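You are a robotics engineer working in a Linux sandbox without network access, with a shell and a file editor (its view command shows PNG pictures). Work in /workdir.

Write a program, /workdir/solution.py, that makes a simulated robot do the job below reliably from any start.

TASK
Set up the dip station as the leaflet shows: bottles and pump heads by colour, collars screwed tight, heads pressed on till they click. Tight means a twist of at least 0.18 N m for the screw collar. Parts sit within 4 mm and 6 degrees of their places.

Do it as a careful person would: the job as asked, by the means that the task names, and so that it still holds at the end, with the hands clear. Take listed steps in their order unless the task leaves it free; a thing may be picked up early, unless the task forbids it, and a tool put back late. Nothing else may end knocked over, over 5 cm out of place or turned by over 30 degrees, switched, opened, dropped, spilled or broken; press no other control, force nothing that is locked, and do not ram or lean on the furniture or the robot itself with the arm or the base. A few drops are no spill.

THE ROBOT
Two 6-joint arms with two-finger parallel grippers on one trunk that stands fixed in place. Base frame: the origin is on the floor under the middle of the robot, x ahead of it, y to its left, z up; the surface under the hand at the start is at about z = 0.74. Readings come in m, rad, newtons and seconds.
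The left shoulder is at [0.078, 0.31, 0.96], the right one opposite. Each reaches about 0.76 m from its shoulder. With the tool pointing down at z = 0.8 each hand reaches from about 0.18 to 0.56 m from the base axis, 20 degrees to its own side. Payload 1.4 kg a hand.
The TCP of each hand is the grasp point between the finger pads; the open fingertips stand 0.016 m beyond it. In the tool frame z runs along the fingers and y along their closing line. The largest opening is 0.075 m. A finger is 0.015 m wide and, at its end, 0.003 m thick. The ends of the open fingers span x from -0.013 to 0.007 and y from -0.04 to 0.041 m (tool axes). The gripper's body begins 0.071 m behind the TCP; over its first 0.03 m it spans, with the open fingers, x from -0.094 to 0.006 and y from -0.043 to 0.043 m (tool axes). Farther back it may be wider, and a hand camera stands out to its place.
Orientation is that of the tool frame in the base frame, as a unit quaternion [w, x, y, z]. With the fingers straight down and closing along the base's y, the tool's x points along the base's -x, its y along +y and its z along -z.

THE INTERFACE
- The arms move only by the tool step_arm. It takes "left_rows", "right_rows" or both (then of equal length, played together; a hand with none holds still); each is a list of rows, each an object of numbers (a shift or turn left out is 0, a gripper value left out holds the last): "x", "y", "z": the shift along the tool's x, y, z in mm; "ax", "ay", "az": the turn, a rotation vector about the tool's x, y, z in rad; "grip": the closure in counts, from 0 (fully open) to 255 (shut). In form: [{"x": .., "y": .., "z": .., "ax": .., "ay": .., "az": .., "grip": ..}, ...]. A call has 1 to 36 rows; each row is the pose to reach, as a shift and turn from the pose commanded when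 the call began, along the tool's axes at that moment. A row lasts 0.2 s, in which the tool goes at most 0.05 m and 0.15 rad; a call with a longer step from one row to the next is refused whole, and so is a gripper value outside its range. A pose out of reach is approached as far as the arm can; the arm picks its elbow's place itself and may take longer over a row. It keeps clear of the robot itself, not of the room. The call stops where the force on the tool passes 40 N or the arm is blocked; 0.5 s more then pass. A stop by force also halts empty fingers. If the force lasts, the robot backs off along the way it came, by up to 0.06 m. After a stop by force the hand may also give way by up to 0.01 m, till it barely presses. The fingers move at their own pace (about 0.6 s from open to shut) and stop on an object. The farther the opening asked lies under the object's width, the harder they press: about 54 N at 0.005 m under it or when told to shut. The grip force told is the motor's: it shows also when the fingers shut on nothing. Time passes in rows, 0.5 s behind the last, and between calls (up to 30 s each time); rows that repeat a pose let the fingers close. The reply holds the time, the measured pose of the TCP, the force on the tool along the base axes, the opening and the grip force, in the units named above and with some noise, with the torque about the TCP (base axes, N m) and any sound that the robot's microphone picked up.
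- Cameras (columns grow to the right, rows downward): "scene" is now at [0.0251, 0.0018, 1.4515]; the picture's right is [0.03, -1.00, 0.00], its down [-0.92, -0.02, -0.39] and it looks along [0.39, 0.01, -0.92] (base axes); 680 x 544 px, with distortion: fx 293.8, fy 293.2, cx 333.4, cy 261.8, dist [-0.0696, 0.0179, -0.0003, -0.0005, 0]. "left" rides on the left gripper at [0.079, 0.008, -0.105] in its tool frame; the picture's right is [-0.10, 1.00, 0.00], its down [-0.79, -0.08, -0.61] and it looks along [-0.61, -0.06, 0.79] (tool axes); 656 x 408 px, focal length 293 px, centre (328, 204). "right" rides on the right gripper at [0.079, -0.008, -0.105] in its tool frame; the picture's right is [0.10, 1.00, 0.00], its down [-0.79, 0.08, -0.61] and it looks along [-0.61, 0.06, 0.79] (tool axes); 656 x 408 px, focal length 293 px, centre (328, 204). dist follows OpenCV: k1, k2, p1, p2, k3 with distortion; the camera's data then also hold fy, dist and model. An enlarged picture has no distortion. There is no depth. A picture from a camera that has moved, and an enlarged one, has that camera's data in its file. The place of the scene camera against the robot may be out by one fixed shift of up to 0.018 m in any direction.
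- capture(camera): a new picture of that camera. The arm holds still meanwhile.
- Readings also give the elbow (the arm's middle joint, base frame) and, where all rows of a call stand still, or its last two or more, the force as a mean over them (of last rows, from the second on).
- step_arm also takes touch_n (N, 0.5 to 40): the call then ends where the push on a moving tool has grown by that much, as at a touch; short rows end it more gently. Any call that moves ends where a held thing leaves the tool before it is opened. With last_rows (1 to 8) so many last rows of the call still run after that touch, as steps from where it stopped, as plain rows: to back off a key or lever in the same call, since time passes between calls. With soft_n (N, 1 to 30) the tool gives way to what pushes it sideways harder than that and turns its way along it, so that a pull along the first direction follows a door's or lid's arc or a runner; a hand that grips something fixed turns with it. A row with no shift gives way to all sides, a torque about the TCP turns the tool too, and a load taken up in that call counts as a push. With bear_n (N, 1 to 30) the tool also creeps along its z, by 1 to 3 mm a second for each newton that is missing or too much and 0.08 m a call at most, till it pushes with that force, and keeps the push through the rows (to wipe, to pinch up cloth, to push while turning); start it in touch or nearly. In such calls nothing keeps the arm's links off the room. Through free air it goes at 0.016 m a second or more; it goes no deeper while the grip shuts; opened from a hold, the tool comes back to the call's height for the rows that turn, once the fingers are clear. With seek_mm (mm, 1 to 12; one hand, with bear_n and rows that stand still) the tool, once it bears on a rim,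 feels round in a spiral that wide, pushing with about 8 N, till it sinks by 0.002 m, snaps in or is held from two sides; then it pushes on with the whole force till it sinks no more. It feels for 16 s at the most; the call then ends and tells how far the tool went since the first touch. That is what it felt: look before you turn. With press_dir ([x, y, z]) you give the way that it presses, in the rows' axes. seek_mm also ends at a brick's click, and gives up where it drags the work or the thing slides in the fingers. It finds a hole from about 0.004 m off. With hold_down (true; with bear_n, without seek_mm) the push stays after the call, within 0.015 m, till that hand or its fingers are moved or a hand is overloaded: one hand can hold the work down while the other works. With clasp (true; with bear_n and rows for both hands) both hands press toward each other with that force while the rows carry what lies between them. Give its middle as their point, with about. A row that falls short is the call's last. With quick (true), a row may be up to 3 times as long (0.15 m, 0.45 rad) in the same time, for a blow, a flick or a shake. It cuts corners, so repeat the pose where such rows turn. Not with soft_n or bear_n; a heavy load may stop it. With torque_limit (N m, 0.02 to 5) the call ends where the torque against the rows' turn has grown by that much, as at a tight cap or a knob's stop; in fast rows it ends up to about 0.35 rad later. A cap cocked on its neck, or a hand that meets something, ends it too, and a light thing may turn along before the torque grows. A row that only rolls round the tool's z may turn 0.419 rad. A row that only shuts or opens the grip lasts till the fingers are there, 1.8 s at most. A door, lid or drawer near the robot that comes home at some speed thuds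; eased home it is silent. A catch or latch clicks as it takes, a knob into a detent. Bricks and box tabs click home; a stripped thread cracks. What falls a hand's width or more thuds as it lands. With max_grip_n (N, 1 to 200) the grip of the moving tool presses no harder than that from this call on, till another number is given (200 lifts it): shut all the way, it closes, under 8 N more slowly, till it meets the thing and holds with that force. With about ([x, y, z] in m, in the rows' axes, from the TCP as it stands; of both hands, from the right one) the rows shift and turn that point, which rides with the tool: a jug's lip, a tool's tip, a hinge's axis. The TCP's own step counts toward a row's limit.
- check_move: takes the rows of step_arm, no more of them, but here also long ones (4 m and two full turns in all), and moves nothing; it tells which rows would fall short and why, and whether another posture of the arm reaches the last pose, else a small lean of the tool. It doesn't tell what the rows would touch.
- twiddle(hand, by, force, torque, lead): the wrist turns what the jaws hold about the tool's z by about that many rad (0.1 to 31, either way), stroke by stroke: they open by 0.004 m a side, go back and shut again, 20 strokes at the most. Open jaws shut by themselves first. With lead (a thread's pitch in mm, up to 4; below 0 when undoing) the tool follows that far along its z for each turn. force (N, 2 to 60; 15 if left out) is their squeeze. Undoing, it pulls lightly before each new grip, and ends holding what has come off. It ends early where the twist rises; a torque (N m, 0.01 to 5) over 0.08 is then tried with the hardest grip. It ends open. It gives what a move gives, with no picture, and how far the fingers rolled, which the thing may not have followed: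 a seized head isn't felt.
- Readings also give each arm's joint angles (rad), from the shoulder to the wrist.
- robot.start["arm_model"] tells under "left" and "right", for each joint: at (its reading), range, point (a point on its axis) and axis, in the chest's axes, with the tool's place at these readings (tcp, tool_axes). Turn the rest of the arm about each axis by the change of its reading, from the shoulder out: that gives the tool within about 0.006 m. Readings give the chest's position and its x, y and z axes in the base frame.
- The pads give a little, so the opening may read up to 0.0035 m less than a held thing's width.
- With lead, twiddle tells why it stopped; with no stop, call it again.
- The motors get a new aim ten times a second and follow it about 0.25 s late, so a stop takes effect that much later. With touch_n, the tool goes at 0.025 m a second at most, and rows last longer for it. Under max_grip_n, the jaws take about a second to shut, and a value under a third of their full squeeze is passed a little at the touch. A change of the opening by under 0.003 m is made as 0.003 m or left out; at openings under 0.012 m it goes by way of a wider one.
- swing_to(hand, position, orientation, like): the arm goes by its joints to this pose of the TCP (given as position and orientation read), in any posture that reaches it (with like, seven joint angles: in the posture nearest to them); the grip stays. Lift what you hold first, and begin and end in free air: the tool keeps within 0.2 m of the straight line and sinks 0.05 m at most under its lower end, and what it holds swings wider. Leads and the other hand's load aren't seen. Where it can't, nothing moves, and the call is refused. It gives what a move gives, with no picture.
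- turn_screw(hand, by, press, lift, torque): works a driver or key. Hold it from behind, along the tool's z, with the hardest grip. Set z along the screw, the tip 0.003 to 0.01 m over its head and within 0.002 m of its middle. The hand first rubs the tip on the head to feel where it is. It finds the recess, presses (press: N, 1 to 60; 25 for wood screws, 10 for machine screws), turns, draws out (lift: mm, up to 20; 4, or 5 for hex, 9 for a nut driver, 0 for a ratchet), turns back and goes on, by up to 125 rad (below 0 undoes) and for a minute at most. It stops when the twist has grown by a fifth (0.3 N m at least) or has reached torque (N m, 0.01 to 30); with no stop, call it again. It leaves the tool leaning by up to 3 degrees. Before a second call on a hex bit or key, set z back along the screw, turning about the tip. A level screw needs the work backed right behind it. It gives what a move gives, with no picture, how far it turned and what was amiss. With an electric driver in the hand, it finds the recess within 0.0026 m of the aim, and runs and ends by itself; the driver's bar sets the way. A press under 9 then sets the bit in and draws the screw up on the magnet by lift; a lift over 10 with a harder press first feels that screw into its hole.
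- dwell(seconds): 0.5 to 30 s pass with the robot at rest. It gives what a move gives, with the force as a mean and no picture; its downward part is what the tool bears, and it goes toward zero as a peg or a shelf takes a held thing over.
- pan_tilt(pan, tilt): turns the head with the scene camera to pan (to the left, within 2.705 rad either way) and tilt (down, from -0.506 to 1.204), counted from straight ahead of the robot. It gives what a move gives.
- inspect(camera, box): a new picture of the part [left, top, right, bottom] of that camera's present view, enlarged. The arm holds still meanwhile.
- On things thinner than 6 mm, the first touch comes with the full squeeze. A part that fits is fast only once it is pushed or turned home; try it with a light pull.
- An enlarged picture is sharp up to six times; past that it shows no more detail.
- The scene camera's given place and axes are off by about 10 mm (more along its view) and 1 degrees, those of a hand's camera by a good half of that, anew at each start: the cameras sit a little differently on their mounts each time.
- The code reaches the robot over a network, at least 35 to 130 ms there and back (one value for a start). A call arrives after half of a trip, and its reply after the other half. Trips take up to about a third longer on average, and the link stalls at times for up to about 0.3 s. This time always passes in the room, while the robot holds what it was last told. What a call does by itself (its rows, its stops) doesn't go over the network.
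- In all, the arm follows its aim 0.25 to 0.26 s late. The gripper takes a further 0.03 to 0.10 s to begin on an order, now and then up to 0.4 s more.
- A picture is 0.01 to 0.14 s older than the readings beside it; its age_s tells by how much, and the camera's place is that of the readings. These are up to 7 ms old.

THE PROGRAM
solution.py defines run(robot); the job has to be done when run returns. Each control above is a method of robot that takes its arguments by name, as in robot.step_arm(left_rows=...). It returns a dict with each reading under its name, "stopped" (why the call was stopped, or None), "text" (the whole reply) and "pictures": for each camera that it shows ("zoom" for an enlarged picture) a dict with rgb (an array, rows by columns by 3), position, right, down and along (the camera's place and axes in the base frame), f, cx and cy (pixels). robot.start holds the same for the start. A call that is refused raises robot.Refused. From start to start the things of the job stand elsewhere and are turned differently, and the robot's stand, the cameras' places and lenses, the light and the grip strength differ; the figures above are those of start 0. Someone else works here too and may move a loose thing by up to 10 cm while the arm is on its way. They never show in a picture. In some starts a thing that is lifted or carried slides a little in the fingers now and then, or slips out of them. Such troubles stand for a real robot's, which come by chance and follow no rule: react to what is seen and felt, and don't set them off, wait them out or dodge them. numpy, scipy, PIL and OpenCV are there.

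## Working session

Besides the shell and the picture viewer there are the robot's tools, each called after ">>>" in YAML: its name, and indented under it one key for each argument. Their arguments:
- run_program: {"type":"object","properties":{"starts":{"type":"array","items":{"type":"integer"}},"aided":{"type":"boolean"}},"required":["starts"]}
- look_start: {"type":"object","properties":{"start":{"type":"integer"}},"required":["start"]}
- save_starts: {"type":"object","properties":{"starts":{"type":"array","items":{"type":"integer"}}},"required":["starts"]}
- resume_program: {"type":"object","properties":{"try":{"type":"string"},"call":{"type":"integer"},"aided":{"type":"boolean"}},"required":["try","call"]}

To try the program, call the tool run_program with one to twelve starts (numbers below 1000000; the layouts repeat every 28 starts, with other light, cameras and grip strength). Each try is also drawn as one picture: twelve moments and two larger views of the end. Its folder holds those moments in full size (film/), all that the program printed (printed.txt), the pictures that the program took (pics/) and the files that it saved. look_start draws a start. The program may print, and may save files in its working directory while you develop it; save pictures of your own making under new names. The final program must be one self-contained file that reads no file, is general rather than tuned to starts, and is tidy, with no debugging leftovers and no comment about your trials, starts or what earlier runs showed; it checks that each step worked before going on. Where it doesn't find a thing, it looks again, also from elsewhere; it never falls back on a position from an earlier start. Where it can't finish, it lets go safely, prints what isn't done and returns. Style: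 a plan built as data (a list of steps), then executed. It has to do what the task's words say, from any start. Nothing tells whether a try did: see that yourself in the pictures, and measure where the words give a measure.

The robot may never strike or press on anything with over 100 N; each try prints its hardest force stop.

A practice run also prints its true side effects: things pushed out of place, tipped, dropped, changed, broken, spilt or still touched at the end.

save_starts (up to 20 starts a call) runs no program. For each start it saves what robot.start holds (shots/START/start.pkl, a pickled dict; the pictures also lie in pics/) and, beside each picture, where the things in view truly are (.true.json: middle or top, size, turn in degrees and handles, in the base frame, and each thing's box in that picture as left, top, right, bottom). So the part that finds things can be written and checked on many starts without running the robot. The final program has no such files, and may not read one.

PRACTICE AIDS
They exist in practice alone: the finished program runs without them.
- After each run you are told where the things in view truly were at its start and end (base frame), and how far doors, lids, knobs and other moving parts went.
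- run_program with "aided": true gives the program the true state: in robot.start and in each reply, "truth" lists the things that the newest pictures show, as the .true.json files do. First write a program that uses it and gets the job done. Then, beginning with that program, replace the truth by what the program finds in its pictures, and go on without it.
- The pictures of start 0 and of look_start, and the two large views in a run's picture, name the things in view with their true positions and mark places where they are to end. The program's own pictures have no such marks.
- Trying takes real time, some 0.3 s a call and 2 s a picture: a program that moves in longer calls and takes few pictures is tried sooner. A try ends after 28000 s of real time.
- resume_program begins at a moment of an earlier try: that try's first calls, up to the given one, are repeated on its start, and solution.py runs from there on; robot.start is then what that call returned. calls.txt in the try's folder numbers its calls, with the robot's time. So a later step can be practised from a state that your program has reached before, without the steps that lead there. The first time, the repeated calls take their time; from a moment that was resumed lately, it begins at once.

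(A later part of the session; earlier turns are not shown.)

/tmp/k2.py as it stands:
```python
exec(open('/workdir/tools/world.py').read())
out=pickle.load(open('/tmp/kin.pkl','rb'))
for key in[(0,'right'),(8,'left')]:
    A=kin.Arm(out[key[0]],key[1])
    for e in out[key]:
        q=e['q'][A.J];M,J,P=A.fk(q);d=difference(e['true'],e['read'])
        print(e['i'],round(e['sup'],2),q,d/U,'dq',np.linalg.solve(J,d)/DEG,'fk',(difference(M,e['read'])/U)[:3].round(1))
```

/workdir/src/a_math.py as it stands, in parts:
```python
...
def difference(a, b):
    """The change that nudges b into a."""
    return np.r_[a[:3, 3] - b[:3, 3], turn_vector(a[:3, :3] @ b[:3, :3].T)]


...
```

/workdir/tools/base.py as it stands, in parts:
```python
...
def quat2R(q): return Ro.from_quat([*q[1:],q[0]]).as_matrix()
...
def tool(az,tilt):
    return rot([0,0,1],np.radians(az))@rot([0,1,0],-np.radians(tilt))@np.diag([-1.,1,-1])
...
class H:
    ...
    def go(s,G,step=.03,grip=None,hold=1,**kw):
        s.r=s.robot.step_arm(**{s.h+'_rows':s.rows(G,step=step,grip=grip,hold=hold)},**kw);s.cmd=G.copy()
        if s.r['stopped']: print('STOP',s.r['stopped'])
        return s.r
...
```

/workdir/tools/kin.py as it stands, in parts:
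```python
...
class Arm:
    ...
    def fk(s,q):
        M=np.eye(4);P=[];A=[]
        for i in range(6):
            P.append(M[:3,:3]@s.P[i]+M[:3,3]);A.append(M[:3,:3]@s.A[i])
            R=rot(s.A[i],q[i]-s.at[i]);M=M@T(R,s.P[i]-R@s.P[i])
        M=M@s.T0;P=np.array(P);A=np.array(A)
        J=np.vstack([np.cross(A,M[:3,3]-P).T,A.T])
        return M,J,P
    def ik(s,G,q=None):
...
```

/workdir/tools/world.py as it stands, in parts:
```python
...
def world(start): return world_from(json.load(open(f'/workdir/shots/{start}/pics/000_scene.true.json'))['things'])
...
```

```bash
cd /workdir && python /tmp/k2.py | cut -c1-220
```

```text
5 0.8 [0.17 0.06 1.68 1.4  1.57 0.17] [ 0.81 -4.45  2.2  -1.04  4.52  1.78] dq [-0.49  4.28 -4.26  4.62  0.25 -2.27] fk [ 0.2 -0.1  0.1]
6 0.76 [0.61 0.29 1.32 1.48 1.56 0.6 ] [  6.14 -12.7    0.22  -3.16   3.69   1.8 ] dq [-1.93  4.49 -5.49  5.86  0.29 -3.74] fk [ 0.2 -0.1  0.1]
7 0.72 [0.7  0.66 0.94 1.45 1.56 0.69] [  7.96 -15.57  -2.61  -3.52   3.16   1.59] dq [-1.92  5.28 -8.    7.42  0.34 -3.55] fk [ 0.2 -0.2  0.5]
8 0.72 [0.58 0.58 1.15 1.25 1.6  0.24] [  3.79 -13.74  -3.73  -3.18   4.28   1.77] dq [-1.62  4.96 -6.92  7.18 -0.23 -3.4 ] fk [0.  0.5 0.2]
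9 0.73 [0.54 0.55 1.33 0.92 1.58 0.02] [  2.63 -13.06  -7.74  -3.46   4.23   1.84] dq [-1.4   4.52 -6.07  6.91 -0.32 -3.32] fk [-0.3  0.1  0. ]
10 0.79 [0.62 0.78 1.01 1.05 1.76 0.58] [  2.33 -16.    -7.96  -3.92   3.93   1.76] dq [-1.45  4.56 -6.84  7.12 -0.1  -3.4 ] fk [-0.   0.   0.1]
11 0.08 [0.54 1.1  0.49 1.33 1.59 0.55] [-6.19 15.15  0.15  7.55  2.24 -1.15] dq [-0.73 -5.84 12.12 -8.16 -7.35  2.08] fk [-0.1 -0.  -0. ]
12 0.81 [0.58 1.03 0.72 1.24 1.67 0.56] [ -3.69 -18.77 -14.43  -4.13   5.3    1.78] dq [-1.31  6.64 -9.31  9.06  0.09 -3.16] fk [-0.  -0.  -0.4]
13 0.71 [ 0.48  0.5   1.44  0.66  1.49 -0.18] [  2.88 -11.24 -12.84  -3.38   3.96   1.66] dq [-1.23  4.32 -5.36  6.38 -0.49 -3.09] fk [0.4 0.2 0.8]
14 0.76 [ 0.33  0.52  1.31  0.84  1.25 -0.64] [  2.68  -9.09 -10.43  -2.5    4.27   1.44] dq [-1.    5.17 -7.17  7.72 -0.19 -2.77] fk [-0.2  0.2 -0.4]
15 0.78 [ 0.5   0.5   1.51  0.32  1.55 -0.04] [  4.16 -10.28 -17.97  -3.71   3.67   1.38] dq [-1.21  3.8  -4.52  5.78 -0.87 -2.85] fk [-0.1  0.1  0.3]
16 0.82 [ 0.51  0.67  1.36  0.29  1.55 -0.03] [  5.03 -12.63 -18.56  -3.76   3.76   1.24] dq [-1.39  4.04 -5.44  6.56 -0.91 -2.87] fk [-0.4  0.2 -0.3]
17 0.81 [0.63 0.64 1.34 0.45 2.   0.46] [  5.08 -14.36 -18.    -4.81   4.03   1.41] dq [-1.52  3.75 -4.41  5.31 -0.81 -3.51] fk [ 0.1 -0.5 -0.6]
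18 0.8 [0.66 0.74 1.13 0.69 2.17 0.74] [  4.72 -15.41 -14.72  -5.02   4.25   1.23] dq [-1.51  3.97 -5.23  5.61 -0.4  -3.67] fk [-0.   0.1  0. ]
19 0.55 [ 0.53  0.43  1.73 -0.09  1.59  0.  ] [ 10.34  -6.81 -16.48  -5.12   4.6    1.04] dq [-1.2   4.34 -7.57  9.72 -0.95 -2.92] fk [-0.2  0.2  0.2]
20 0.82 [ 0.23  0.56  1.33  0.61  0.89 -0.76] [  4.4   -6.55 -14.88  -1.86   3.84   0.86] dq [-0.77  4.95 -6.66  7.36 -0.22 -2.38] fk [-0.5  0.3 -0.3]
21 0.73 [ 0.44  0.41  1.38  0.79  1.52 -0.09] [  2.84 -11.25 -13.23  -3.13   4.07   1.61] dq [-1.32  4.26 -4.91  5.8  -0.62 -3.08] fk [ 0.3 -0.3  0.2]
22 0.75 [0.49 0.52 1.24 1.33 1.57 0.14] [  4.31 -12.55   0.28  -2.58   4.18   1.7 ] dq [-1.57  4.79 -6.73  6.84  0.15 -3.28] fk [ 0.  -0.1 -0.1]
23 0.72 [0.65 0.59 1.13 1.38 1.58 1.16] [  2.98 -15.    -3.56  -3.62   3.59   1.79] dq [-1.54  4.28 -5.93  6.67  0.59 -3.35] fk [0.2 0.2 0.5]
24 0.74 [0.83 0.63 1.06 1.44 1.75 1.7 ] [  5.25 -17.76  -4.94  -4.41   3.22   2.01] dq [-1.94  3.72 -5.14  6.12  0.5  -4.02] fk [-0.2 -0.1 -0.1]
25 0.81 [ 0.47  0.39  1.46  1.27  1.58 -0.73] [ 4.52 -9.89  0.13 -2.4   4.59  1.9 ] dq [-1.5   4.67 -6.    6.46 -0.05 -3.4 ] fk [-0.3  0.   0.1]
26 0.81 [ 0.31  0.55  1.19  1.28  1.33 -1.24] [ 2.07 -7.22 -5.13 -1.75  4.39  1.72] dq [-0.93  5.45 -7.6   7.5  -0.02 -2.74] fk [ 0.2  0.  -0.3]
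27 0.77 [ 0.41  0.41  1.6   0.86  1.47 -0.37] [  2.45 -11.33  -5.66  -2.42   4.54   1.52] dq [-1.5   4.46 -5.59  6.55 -0.42 -3.04] fk [ 0.3 -0.3  0.1]
28 0.77 [0.61 0.58 1.34 0.94 1.69 0.41] [  3.19 -14.18  -5.8   -3.74   3.99   1.87] dq [-1.49  4.19 -5.87  6.7  -0.18 -3.47] fk [ 0.1 -0.1  0.1]
29 0.82 [0.64 0.38 1.73 0.45 1.83 0.39] [  5.3  -15.09 -12.99  -4.36   4.19   1.4 ] dq [-1.97  3.78 -4.36  5.66 -0.97 -3.5 ] fk [-0.1 -0.3 -0.6]
30 0.75 [0.77 0.2  1.83 0.69 1.83 0.54] [  6.6  -16.94  -8.48  -4.88   3.6    1.69] dq [-2.43  3.44 -3.5   4.95 -0.76 -4.31] fk [0.3 0.2 0.6]
31 0.77 [ 0.78 -0.34  2.1   0.77  1.83  0.35] [  7.08 -14.95 -11.32  -4.87   3.23   1.47] dq [-3.48  3.23 -1.52  2.74 -1.83 -4.92] fk [-0.3 -0.2 -0.5]
32 0.74 [-0.06  0.19  1.71  0.85  1.55 -0.05] [-1.5  -0.4  -7.7  -0.58  4.95  1.52] dq [ 0.24  4.2  -4.32  5.06  0.31 -1.52] fk [0.2 0.  0.5]
33 0.85 [-0.05  0.38  1.66  0.47  1.54 -0.04] [ -0.85  -1.64 -13.23  -1.05   5.01   1.07] dq [ 0.11  4.11 -4.85  5.73  0.49 -1.55] fk [-0.1  0.   0.4]
34 0.9 [-0.05  0.38  1.83  0.13  1.53 -0.04] [  1.11  -1.69 -17.31  -1.28   5.17   0.8 ] dq [ 0.16  4.19 -4.84  5.81  0.64 -1.56] fk [-0.   0.1 -0. ]
35 0.81 [-0.22  0.45  1.62  0.39  1.07 -0.55] [  2.47   3.53 -15.     0.05   4.49   1.03] dq [ 0.69  4.24 -5.14  5.75  0.51 -0.99] fk [ 0.2  0.3 -0.1]
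36 0.84 [0.13 0.41 1.67 0.34 2.   0.48] [  0.34  -3.16 -14.86  -1.87   5.77   1.4 ] dq [-0.3   4.17 -5.12  6.   -0.28 -2.22] fk [-0.5 -0.   0.1]
37 0.84 [0.07 0.56 1.58 0.69 1.59 0.08] [-1.77 -2.22 -5.89 -1.18  4.99  1.65] dq [ 0.02  4.32 -6.11  6.81  0.29 -1.81] fk [ 0.3 -0.3  0.2]
38 0.86 [0.08 0.53 1.82 0.42 1.59 0.08] [-1.51 -4.11 -7.78 -1.21  5.19  1.47] dq [-0.3   4.15 -5.78  6.85  0.12 -1.94] fk [0.2 0.4 0.4]
39 0.84 [0.09 0.35 2.12 0.14 1.6  0.08] [ -1.01  -4.03 -11.09  -1.49   5.19   1.39] dq [-0.34  4.   -4.88  6.11  0.01 -2.02] fk [-0.1 -0.1 -0.2]
40 0.81 [-0.03  0.25  2.16  0.69  1.57 -0.02] [-0.8  -1.26  1.07 -0.2   4.84  1.75] dq [ 0.17  3.99 -4.72  5.57  0.28 -1.59] fk [-0.5 -0.  -0.2]
41 0.8 [-0.05 -0.08  2.66  0.1   1.55 -0.03] [-1.56 -0.16 -8.99 -0.75  4.87  1.63] dq [ 0.46  5.1  -3.45  3.22  0.36 -1.49] fk [ 0.1 -0.2  0. ]
42 0.85 [0.16 0.04 2.52 0.38 1.97 1.16] [-3.27 -3.3  -4.22 -1.42  5.71  1.48] dq [-0.43  4.28 -4.11  4.87  0.09 -2.14] fk [-0.3  0.3 -0.2]
43 0.87 [0.36 0.24 2.17 0.7  1.58 1.4 ] [ 0.16 -9.33 -2.36 -2.41  4.47  1.79] dq [-1.31  3.92 -4.62  5.68  0.57 -3.13] fk [-0.2 -0.2 -0.2]
44 0.8 [0.5  0.12 2.37 0.32 1.74 0.49] [  1.29 -13.44  -5.98  -3.17   4.42   1.51] dq [-2.3   3.67 -3.53  4.62 -0.61 -3.88] fk [ 0.1 -0.2 -0. ]
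45 0.81 [ 0.11 -0.05  1.78  1.36  1.58  0.12] [ 0.29 -3.65  1.16 -0.82  4.58  1.8 ] dq [-0.34  4.22 -3.66  4.07  0.24 -2.15] fk [-0.  -0.5  0.1]
51 0.78 [0.17 0.06 1.68 1.4  1.56 0.16] [-2.1  -0.84 -0.44  0.04  1.4   3.77] dq [-0.45  0.7  -0.4   1.06 -0.2   3.33] fk [0.1 0.2 0.2]
52 0.77 [0.61 0.3  1.31 1.52 1.56 0.6 ] [ 0.77  3.7  -1.21  1.17  1.53  3.62] dq [-0.9   1.07 -0.87  1.7   0.1   2.72] fk [-0.1 -0.3  0.1]
53 0.79 [0.69 0.64 0.96 1.52 1.57 0.69] [ 1.21  4.69 -3.37  1.52  1.33  3.83] dq [-0.75  1.11 -0.84  1.7   0.37  3.08] fk [0.1 0.1 0.4]
54 0.77 [0.56 0.56 1.16 1.26 1.6  0.23] [-1.04  4.32 -3.8   0.75  1.92  3.71] dq [-0.71  1.34 -1.19  1.98  0.09  3.03] fk [0.5 0.  0.2]
55 0.81 [0.53 0.52 1.36 0.93 1.58 0.01] [-2.13  4.26 -5.25  0.3   2.41  3.38] dq [-0.62  1.38 -1.24  2.11  0.02  2.91] fk [-0.   0.   0.1]
56 0.88 [0.61 0.74 0.98 1.11 1.76 0.57] [ 0.08  5.76 -5.31  0.1   1.84  3.47] dq [-0.81  1.33 -1.39  2.16 -0.1   2.88] fk [0.4 0.  0.4]
57 0.83 [0.55 1.   0.5  1.5  1.64 0.56] [ 0.02  4.6  -3.9   0.71  1.61  3.73] dq [-0.65  2.59 -4.03  3.38  0.17  3.09] fk [-0.4 -0.3 -0.3]
58 0.88 [0.59 0.94 0.64 1.33 1.72 0.57] [-0.03  4.75 -6.23  0.42  1.89  3.41] dq [-0.68  2.35 -3.12  3.01 -0.05  2.86] fk [0.2 0.4 0. ]
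59 0.82 [ 0.49  0.43  1.56  0.55  1.52 -0.2 ] [-2.33  4.99 -8.15 -0.46  2.97  2.79] dq [-0.75  1.22 -0.84  1.9  -0.32  2.72] fk [ 0.1  0.1 -0.1]
60 0.8 [ 0.33  0.44  1.42  0.73  1.28 -0.64] [-3.1   5.03 -6.18 -0.49  3.62  2.89] dq [-0.75  1.48 -1.69  2.67 -0.3   2.8 ] fk [0.5 0.3 0.4]
61 0.88 [ 0.51  0.45  1.6   0.21  1.59 -0.06] [-1.25  3.38 -9.19 -1.25  3.2   1.96] dq [-0.7   1.13 -0.99  2.08 -0.69  2.85] fk [-0.1 -0.3  0.5]
62 0.85 [ 0.51  0.59  1.41  0.23  1.59 -0.05] [ -0.71   5.7  -10.13  -1.14   3.18   2.04] dq [-0.84  1.05 -0.86  2.09 -0.62  2.75] fk [0.2 0.3 0.2]
63 0.88 [0.64 0.57 1.45 0.31 2.05 0.42] [  0.8    5.22 -11.09  -1.17   1.76   1.95] dq [-0.81  0.96 -0.08  0.97 -0.55  2.5 ] fk [-0.5 -0.1 -0.3]
64 0.82 [0.67 0.66 1.26 0.54 2.23 0.7 ] [ 3.64  4.98 -9.86 -0.83  1.17  2.43] dq [-0.79  1.71 -1.49  1.84 -0.04  2.71] fk [0.1 0.3 0.3]
65 0.85 [ 0.54  0.39  1.8  -0.2   1.62 -0.03] [ -0.47   4.35 -12.12  -1.25   3.58   1.24] dq [-0.84  0.97 -0.65  2.25 -0.85  2.81] fk [-0.   0.8 -0.7]
66 0.81 [ 0.24  0.48  1.44  0.5   0.91 -0.77] [-1.84  4.5  -7.95 -0.78  4.9   2.09] dq [-0.74  1.85 -2.26  3.21 -0.55  2.89] fk [0.2 0.  0.4]
67 0.8 [ 0.45  0.33  1.52  0.65  1.57 -0.1 ] [-2.5   4.   -7.97 -0.98  2.92  2.67] dq [-0.78  1.06 -0.59  1.72 -0.59  2.81] fk [-0.   0.2  0. ]
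68 0.78 [0.51 0.44 1.37 1.21 1.62 0.15] [-1.43  4.54 -2.65  0.5   1.71  3.73] dq [-0.86  1.03 -0.8   1.66 -0.05  2.9 ] fk [-0.   0.1 -0.3]
69 0.81 [0.67 0.51 1.28 1.24 1.64 1.18] [ 1.27  5.77 -4.56  1.07  1.49  3.94] dq [-0.77  0.83 -0.29  1.49  0.25  3.17] fk [ 0.1 -0.1  0.2]
70 0.8 [0.86 0.56 1.22 1.3  1.83 1.72] [ 2.93  7.75 -5.24  1.13  0.9   3.58] dq [-0.83  0.77 -0.15  1.54  0.23  2.84] fk [ 0.1  0.3 -0.6]
71 0.8 [ 0.49  0.3   1.58  1.14  1.63 -0.72] [-3.94  4.76 -1.83  0.67  1.88  3.68] dq [-0.66  1.21 -1.17  2.12  0.05  3.05] fk [-0.1  0.2 -0.3]
72 0.78 [ 0.32  0.45  1.33  1.15  1.36 -1.23] [-3.47  5.63 -3.69  0.17  2.95  3.48] dq [-0.75  1.62 -1.91  2.56 -0.18  2.89] fk [ 0.4  0.6 -0.1]
73 0.77 [ 0.43  0.33  1.66  0.81  1.51 -0.37] [-3.    4.69 -4.75 -0.16  2.76  3.56] dq [-0.86  1.36 -1.18  2.1  -0.29  2.98] fk [-0.1 -0.3 -0.7]
74 0.84 [0.62 0.5  1.39 0.89 1.74 0.41] [-0.55  5.93 -5.24  0.03  1.93  3.35] dq [-0.89  1.   -0.69  1.73 -0.18  2.72] fk [ 0.1 -0.2  0.5]
75 0.85 [0.65 0.31 1.77 0.4  1.89 0.37] [ 0.84  5.81 -8.36 -0.95  2.02  2.55] dq [-1.1   0.97 -0.23  1.06 -0.69  2.48] fk [0.  0.1 0.5]
76 0.82 [0.79 0.17 1.93 0.57 1.89 0.53] [ 0.43  6.88 -7.06 -0.08  1.9   2.84] dq [-1.21  0.86 -0.01  1.12 -0.52  2.21] fk [ 0.  -0.1  0. ]
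77 0.75 [ 0.84 -0.41  2.22  0.66  1.91  0.37] [ 1.19  6.16 -7.34 -0.52  2.18  2.37] dq [-1.99  0.57  0.44  0.61 -1.31  1.61] fk [ 0.2 -0.2  0.4]
78 0.76 [0.34 0.17 1.76 1.08 1.61 0.35] [-3.2   1.31 -1.77  0.21  1.71  3.67] dq [-0.44  0.78 -0.44  1.48  0.07  3.26] fk [-0.  -0.1  0.2]
79 0.86 [0.26 0.34 1.94 0.74 1.6  0.76] [ 0.45  1.81 -0.62  0.05  1.79  3.68] dq [-0.64  1.23 -1.49  2.09 -0.04  3.07] fk [-0.  -0.6  0.3]
80 0.83 [0.46 0.11 2.34 0.34 1.97 0.92] [ 1.49  5.21 -4.09 -0.62  0.92  3.2 ] dq [-1.29  1.22 -0.66  0.88 -0.24  2.3 ] fk [-0.2  0.6 -0.3]
81 0.81 [ 0.37  0.13  2.2   0.43  1.57 -0.15] [-2.24  3.6  -3.35 -0.44  2.47  2.98] dq [-0.99  1.36 -1.23  2.03 -0.44  2.34] fk [-0.1 -0.4  0.2]
82 0.84 [0.22 0.04 2.05 0.43 1.69 0.17] [-1.4   0.61 -6.31 -1.9   2.07  2.41] dq [-0.75  1.35 -0.79  1.37 -0.9   2.72] fk [-0.2 -0.1  0.1]
83 0.82 [ 0.23  0.03  2.32 -0.09  1.74  0.15] [ 1.18  2.25 -7.03 -2.57  2.02  1.86] dq [-1.21  1.53 -1.15  1.47 -1.37  2.75] fk [-0.1 -0.4 -0.6]
84 0.6 [-0.19  0.26  1.92  0.05  1.66  0.13] [ 2.2  -0.87 -6.89 -3.7   1.37  2.19] dq [-0.42  1.88 -2.39  2.92 -0.67  3.76] fk [-0.4  0.  -0.4]
85 0.79 [-0.06  0.37  1.6   0.52  1.9   0.54] [ 0.08 -1.96 -4.53 -2.42  0.6   2.83] dq [-0.14  1.25 -1.57  2.3  -0.26  3.79] fk [0.2 0.3 0.5]
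86 0.75 [ 0.11 -0.15  1.91  1.25  1.59  0.13] [-0.79  0.63 -1.06 -0.49  1.77  3.84] dq [-0.94  1.35 -0.81  1.22 -0.29  2.96] fk [0.3 0.1 0.3]
```

```bash
cd /workdir && cat > /tmp/k3.py <<'EOF'
exec(open('/workdir/tools/world.py').read())
out=pickle.load(open('/tmp/kin.pkl','rb'))
def skew(v): return np.array([[0,-v[2],v[1]],[v[2],0,-v[0]],[-v[1],v[0],0]])
def feats(A,q):
    M,J,P=A.fk(q);p=M[:3,3];R=M[:3,:3]
    f={}
    B=np.eye(6);B[:3,3:]=-skew(p-P[0]);f['base']=B
    f['joint']=J
    T=np.zeros((6,6));T[:3,:3]=R;T[3:,3:]=R;f['tool']=T
    # gravity: masses at elbow, wrist, gripper
    ms=[(1.0,P[2],2),(1.0,P[3],3),(1.0,p-R[:,2]*.12-R[:,0]*.04,6)]
    tau=np.zeros(6)
    for m,c,n in ms:
        for i in range(n): tau[i]+=J[3:,i]@np.cross(c-P[i],[0,0,-9.8*m])
    f['grav']=J*tau
    f['sign']=J*np.tanh(tau/.1)
    f['scale']=J*q
    f['sin']=J*np.sin(q);f['cos']=J*np.cos(q)
    return f,tau
for key in[(0,'right'),(8,'left'),(8,'right'),(0,'left')]:
    A=kin.Arm(out[key[0]],key[1]);E=[e for e in out[key] if e['sup']>.7]
    print(key,len(E))
    for use in(['joint'],['joint','base'],['joint','tool'],['joint','base','tool'],['joint','base','tool','grav'],['joint','base','tool','grav','sign'],['joint','base','tool','grav','sign','scale']):
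        X=[];Y=[];X0=[];Y0=[]
        for e in E:
            f,tau=feats(A,e['q'][A.J]);x=np.hstack([f[u] for u in use]);d=difference(e['true'],e['read'])
            L=np.linalg.inv(np.linalg.cholesky(e['cov']+np.diag((U*[.5,.5,.5,.1,.1,.1])**2)))
            X.append(L@x);Y.append(L@d);X0.append(x);Y0.append(d)
        X=np.vstack(X);Y=np.concatenate(Y)
        w=np.linalg.solve(X.T@X+np.eye(X.shape[1])/.03**2,X.T@Y)
        r=np.array([y-x@w for x,y in zip(X0,Y0)])/U
        print(use,r.std(0))
        if len(use) in(3,4,5):
            for k,u in enumerate(use): print('    ',u,w[6*k:6*k+6]/(U if u in('base','tool') else DEG))
EOF
python /tmp/k3.py
```

```text
(0, 'right') 39
['joint'] [2.11 5.09 3.25 0.3  0.36 0.17]
['joint', 'base'] [1.42 1.34 1.7  0.19 0.29 0.15]
['joint', 'tool'] [1.85 4.68 3.18 0.26 0.29 0.16]
['joint', 'base', 'tool'] [1.21 1.22 1.6  0.18 0.28 0.15]
     joint [-0.05  0.78 -0.25  4.99  0.09 -0.94]
     base [19.82  0.17 -3.15 -0.15 -0.13 -0.05]
     tool [-0.32 -1.08 -2.99 -0.14 -0.29 -0.93]
['joint', 'base', 'tool', 'grav'] [1.23 1.04 1.44 0.16 0.25 0.14]
     joint [-0.05 -0.43  0.58  5.05  0.09 -0.94]
     base [20.83  0.59 -3.68 -0.08 -0.15 -0.05]
     tool [-0.35 -1.13 -1.58 -0.06 -0.28 -0.94]
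     grav [ 0.    0.09 -0.12  0.48  0.76 -0.17]
['joint', 'base', 'tool', 'grav', 'sign'] [1.18 1.   1.46 0.16 0.22 0.14]
     joint [-0.06 -0.19  0.16  4.92  0.12 -0.96]
     base [20.74  0.93 -3.73 -0.05 -0.16 -0.06]
     tool [-0.41 -1.24 -1.56 -0.07 -0.29 -0.96]
     grav [ 0.    0.09 -0.06  0.   -1.47 -0.12]
     sign [ 0.   -0.19  0.16  0.4   0.37 -1.2 ]
['joint', 'base', 'tool', 'grav', 'sign', 'scale'] [1.12 1.   1.01 0.14 0.18 0.14]
(8, 'left') 35
['joint'] [1.13 1.65 1.24 0.23 0.29 0.24]
['joint', 'base'] [0.76 0.86 0.74 0.13 0.19 0.15]
['joint', 'tool'] [1.1  1.6  1.34 0.21 0.22 0.21]
['joint', 'base', 'tool'] [0.75 0.73 0.61 0.12 0.18 0.15]
     joint [-0.09  0.78  0.04  1.95 -0.51  1.84]
     base [ 8.04  3.   -2.91  0.38 -0.8   0.09]
     tool [ 0.18 -1.36 -1.64  0.19 -0.08 -1.84]
['joint', 'base', 'tool', 'grav'] [0.69 0.67 0.56 0.11 0.11 0.15]
     joint [-0.07  0.17 -0.02  1.84 -0.51  1.84]
     base [ 8.68  2.77 -1.91  0.29 -0.86  0.07]
     tool [ 0.28 -1.3   0.24  0.1  -0.08 -1.84]
     grav [ 0.    0.04  0.07  0.36  0.66 -0.3 ]
['joint', 'base', 'tool', 'grav', 'sign'] [0.69 0.67 0.57 0.1  0.1  0.14]
     joint [-0.07  0.09 -0.06  1.79 -0.49  1.84]
     base [ 8.69  2.66 -2.07  0.27 -0.87  0.07]
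     tool [ 0.27 -1.24  0.25  0.09 -0.08 -1.84]
     grav [ 0.    0.04  0.08  0.24 -1.46 -0.07]
     sign [ 0.    0.09 -0.06  0.16  0.34 -0.66]
['joint', 'base', 'tool', 'grav', 'sign', 'scale'] [0.64 0.67 0.54 0.09 0.09 0.15]
(8, 'right') 41
['joint'] [0.87 1.31 2.05 0.25 0.16 0.18]
['joint', 'base'] [0.53 0.99 0.88 0.11 0.16 0.14]
['joint', 'tool'] [0.8  1.24 1.64 0.26 0.16 0.17]
['joint', 'base', 'tool'] [0.49 0.98 0.7  0.12 0.16 0.14]
     joint [-0.04  1.07  0.   -1.25 -0.13 -0.07]
     base [-4.02 -0.17  0.18 -0.17 -0.93 -0.04]
     tool [ 0.36 -0.14 -1.08 -0.11 -0.14 -0.07]
['joint', 'base', 'tool', 'grav'] [0.46 0.87 0.59 0.11 0.15 0.14]
     joint [-0.04  0.59 -0.01 -1.35 -0.13 -0.08]
     base [-3.74  0.05  1.03 -0.11 -0.93 -0.04]
     tool [ 0.35 -0.24  0.21 -0.05 -0.15 -0.08]
     grav [ 0.    0.03  0.05  0.22  0.39 -0.42]
['joint', 'base', 'tool', 'grav', 'sign'] [0.48 0.86 0.6  0.1  0.13 0.14]
     joint [-0.04  0.3  -0.04 -1.35 -0.13 -0.09]
     base [-3.73  0.15  0.98 -0.11 -0.94 -0.04]
     tool [ 0.33 -0.3   0.23 -0.05 -0.16 -0.09]
     grav [ 0.    0.03  0.06  0.11 -1.42 -0.3 ]
     sign [ 0.    0.3  -0.04  0.09  0.3  -3.01]
['joint', 'base', 'tool', 'grav', 'sign', 'scale'] [0.5  0.85 0.54 0.1  0.1  0.14]
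(0, 'left') 36
['joint'] [0.68 0.91 0.92 0.19 0.2  0.21]
['joint', 'base'] [0.63 0.74 0.73 0.11 0.18 0.14]
['joint', 'tool'] [0.68 0.87 0.86 0.19 0.19 0.19]
['joint', 'base', 'tool'] [0.6  0.73 0.56 0.12 0.17 0.14]
     joint [-0.26  0.92 -0.29  0.87 -1.18 -0.21]
     base [ 2.43  0.32 -1.46  0.26 -0.7   0.26]
     tool [ 0.11  0.18 -0.81  0.12 -0.17  0.21]
['joint', 'base', 'tool', 'grav'] [0.56 0.68 0.49 0.1  0.12 0.14]
     joint [-0.26  0.4  -0.45  0.77 -1.19 -0.21]
     base [ 2.82  0.13 -0.16  0.21 -0.73  0.26]
     tool [ 0.15  0.23  1.05  0.05 -0.19  0.2 ]
     grav [ 0.    0.04  0.08  0.3   0.94 -0.45]
['joint', 'base', 'tool', 'grav', 'sign'] [0.57 0.68 0.5  0.08 0.11 0.13]
     joint [-0.26  0.2  -0.28  0.73 -1.17 -0.21]
     base [ 2.78 -0.01 -0.28  0.2  -0.72  0.26]
     tool [ 0.12  0.3   1.05  0.04 -0.21  0.21]
     grav [ 0.    0.04  0.1   0.19 -1.4  -0.1 ]
     sign [ 0.    0.2  -0.28  0.14  0.38 -0.97]
['joint', 'base', 'tool', 'grav', 'sign', 'scale'] [0.53 0.7  0.48 0.08 0.1  0.13]
```

```bash
cd /workdir && cat > /tmp/body.py <<'EOF'
def run(robot):
    A=Arm(robot.start,'right');h=H(robot,'right');log=[]
    def pose_of(r): return T(quat2R(r['right_orientation']),r['right_position'])
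    def rec(tag,**k):
        log.append(dict(tag=tag,cmd=h.cmd.copy(),r={a:b for a,b in h.r.items() if a.startswith('right') or a in('stopped','clock','text')},**k))
    rec('start')
    h.go(h.cmd);rec('hold')
    G=T(tool(20,65),[.56,-.12,.98]);h.go(G);rec('go');h.go(G);rec('hold')
    q0,ok=A.ik(G,np.array(h.r['right_joint angles'])[A.J]);print(q0,ok)
    for j in range(6):
        st=.004 if j<3 else .008
        for k in [1,2,3,4,5,6,5,4,3,2,1,0,-1,-2,-3,-4,-5,-6,-5,-4,-3,-2,-1,0]:
            q=q0.copy();q[j]+=k*st
            h.go(A.fk(q)[0],hold=0);rec('j',j=j,qc=q)
    # camera touch
    for lean in(60,45):
        G=T(tool(-20,lean),[.52,-.5,.9]);h.go(G);rec('go')
        G=T(tool(-20,lean),[.52,-.5,.83]);h.go(G);rec('go')
        for z in np.arange(.826,.735,-.004):
            h.go(T(tool(-20,lean),[.52,-.5,z]),hold=2);rec('down',lean=lean)
            if h.r['stopped'] or h.r['right_position'][2]-z>.016:break
        G=T(tool(-20,lean),[.52,-.5,.9]);h.go(G);rec('go')
    pickle.dump(dict(log=log,start={k:v for k,v in robot.start.items() if k!='pictures'}),open('log.pkl','wb'))
EOF
(cat tools/kin.py; sed -e '/^def quat2R/d' tools/base.py; cat /tmp/body.py) > solution.py; python -c "import ast;ast.parse(open('solution.py').read())"
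```

```text
(no output)
```

>>> run_program:
  starts: [0,8]

```text
start 0: the program ran to its end; ended at 172 s after 190 calls; force stops 0; side effects: none; picture: runs/006_start0/film.png
truly, at the start (base frame, m): drip pan middle [0.38, 0.172, 0.752], turned -61.0 degrees; red dip bottle middle [0.68, 0.226, 0.801], turned -93.0 degrees; pump middle [0.628, -0.24, 0.826], turned -90.0 degrees; yellow dip bottle middle [0.525, 0.213, 0.801], turned -97.0 degrees; pump middle [0.628, -0.3, 0.826], turned -90.0 degrees; green dip bottle middle [0.627, 0.407, 0.801], turned -46.0 degrees; pump middle [0.628, -0.36, 0.826], turned -90.0 degrees; screw collar middle [0.56, -0.216, 0.749], turned -94.0 degrees; red pump head middle [0.343, -0.15, 0.752], turned 172.0 degrees; screw collar middle [0.484, -0.251, 0.749], turned -95.0 degrees; yellow pump head middle [0.335, -0.29, 0.752], turned -168.0 degrees; screw collar middle [0.56, -0.371, 0.749], turned -85.0 degrees; green pump head middle [0.42, -0.017, 0.752], turned -151.0 degrees
truly, at the end (base frame, m): drip pan middle [0.38, 0.172, 0.752], turned -61.0 degrees; red dip bottle middle [0.68, 0.226, 0.801], turned -93.0 degrees; pump middle [0.628, -0.24, 0.826], turned -90.0 degrees; yellow dip bottle middle [0.525, 0.213, 0.801], turned -97.0 degrees; pump middle [0.628, -0.3, 0.826], turned -90.0 degrees; green dip bottle middle [0.627, 0.407, 0.801], turned -46.0 degrees; pump middle [0.628, -0.36, 0.826], turned -90.0 degrees; screw collar middle [0.56, -0.216, 0.749], turned -94.0 degrees; red pump head middle [0.343, -0.15, 0.752], turned 172.0 degrees; screw collar middle [0.484, -0.251, 0.749], turned -95.0 degrees; yellow pump head middle [0.335, -0.29, 0.752], turned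 -168.0 degrees; screw collar middle [0.56, -0.371, 0.749], turned -85.0 degrees; green pump head middle [0.42, -0.017, 0.752], turned -151.0 degrees
[ 0.34436654  0.29612058  1.88412024 -0.1729617   1.56652734 -0.00195708] True
STOP stopped in row 3 (right hand): the arm was blocked (hand on something outside); the commanded pose is now the measured one

start 8: the program ran to its end; ended at 184 s after 194 calls; force stops 0; side effects: none; picture: runs/006_start8/film.png
truly, at the start (base frame, m): drip pan middle [0.412, 0.22, 0.752], turned -83.0 degrees; red dip bottle middle [0.686, 0.201, 0.801], turned -87.0 degrees; pump middle [0.628, -0.24, 0.826], turned -90.0 degrees; yellow dip bottle middle [0.535, 0.243, 0.801], turned -69.0 degrees; pump middle [0.628, -0.3, 0.826], turned -90.0 degrees; green dip bottle middle [0.584, 0.395, 0.801], turned -70.0 degrees; pump middle [0.628, -0.36, 0.826], turned -90.0 degrees; screw collar middle [0.516, -0.211, 0.749], turned -64.0 degrees; red pump head middle [0.367, -0.214, 0.752], turned -147.0 degrees; screw collar middle [0.538, -0.275, 0.749], turned -88.0 degrees; yellow pump head middle [0.467, -0.4, 0.752], turned 169.0 degrees; screw collar middle [0.555, -0.394, 0.749], turned -90.0 degrees; green pump head middle [0.445, -0.068, 0.752], turned -151.0 degrees
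truly, at the end (base frame, m): drip pan middle [0.412, 0.22, 0.752], turned -83.0 degrees; red dip bottle middle [0.686, 0.201, 0.801], turned -87.0 degrees; pump middle [0.628, -0.24, 0.826], turned -90.0 degrees; yellow dip bottle middle [0.535, 0.243, 0.801], turned -69.0 degrees; pump middle [0.628, -0.3, 0.826], turned -90.0 degrees; green dip bottle middle [0.584, 0.395, 0.801], turned -70.0 degrees; pump middle [0.628, -0.36, 0.826], turned -90.0 degrees; screw collar middle [0.516, -0.211, 0.749], turned -64.0 degrees; screw collar middle [0.538, -0.275, 0.749], turned -88.0 degrees; yellow pump head middle [0.467, -0.4, 0.752], turned 169.0 degrees; screw collar middle [0.555, -0.394, 0.749], turned -90.0 degrees; green pump head middle [0.445, -0.068, 0.752], turned -151.0 degrees
[ 0.34433812  0.29560726  1.88452906 -0.17302923  1.56640365 -0.00196208] True
STOP stopped in row 3 (right hand): the arm was blocked (hand on something outside); the commanded pose is now the measured one
```

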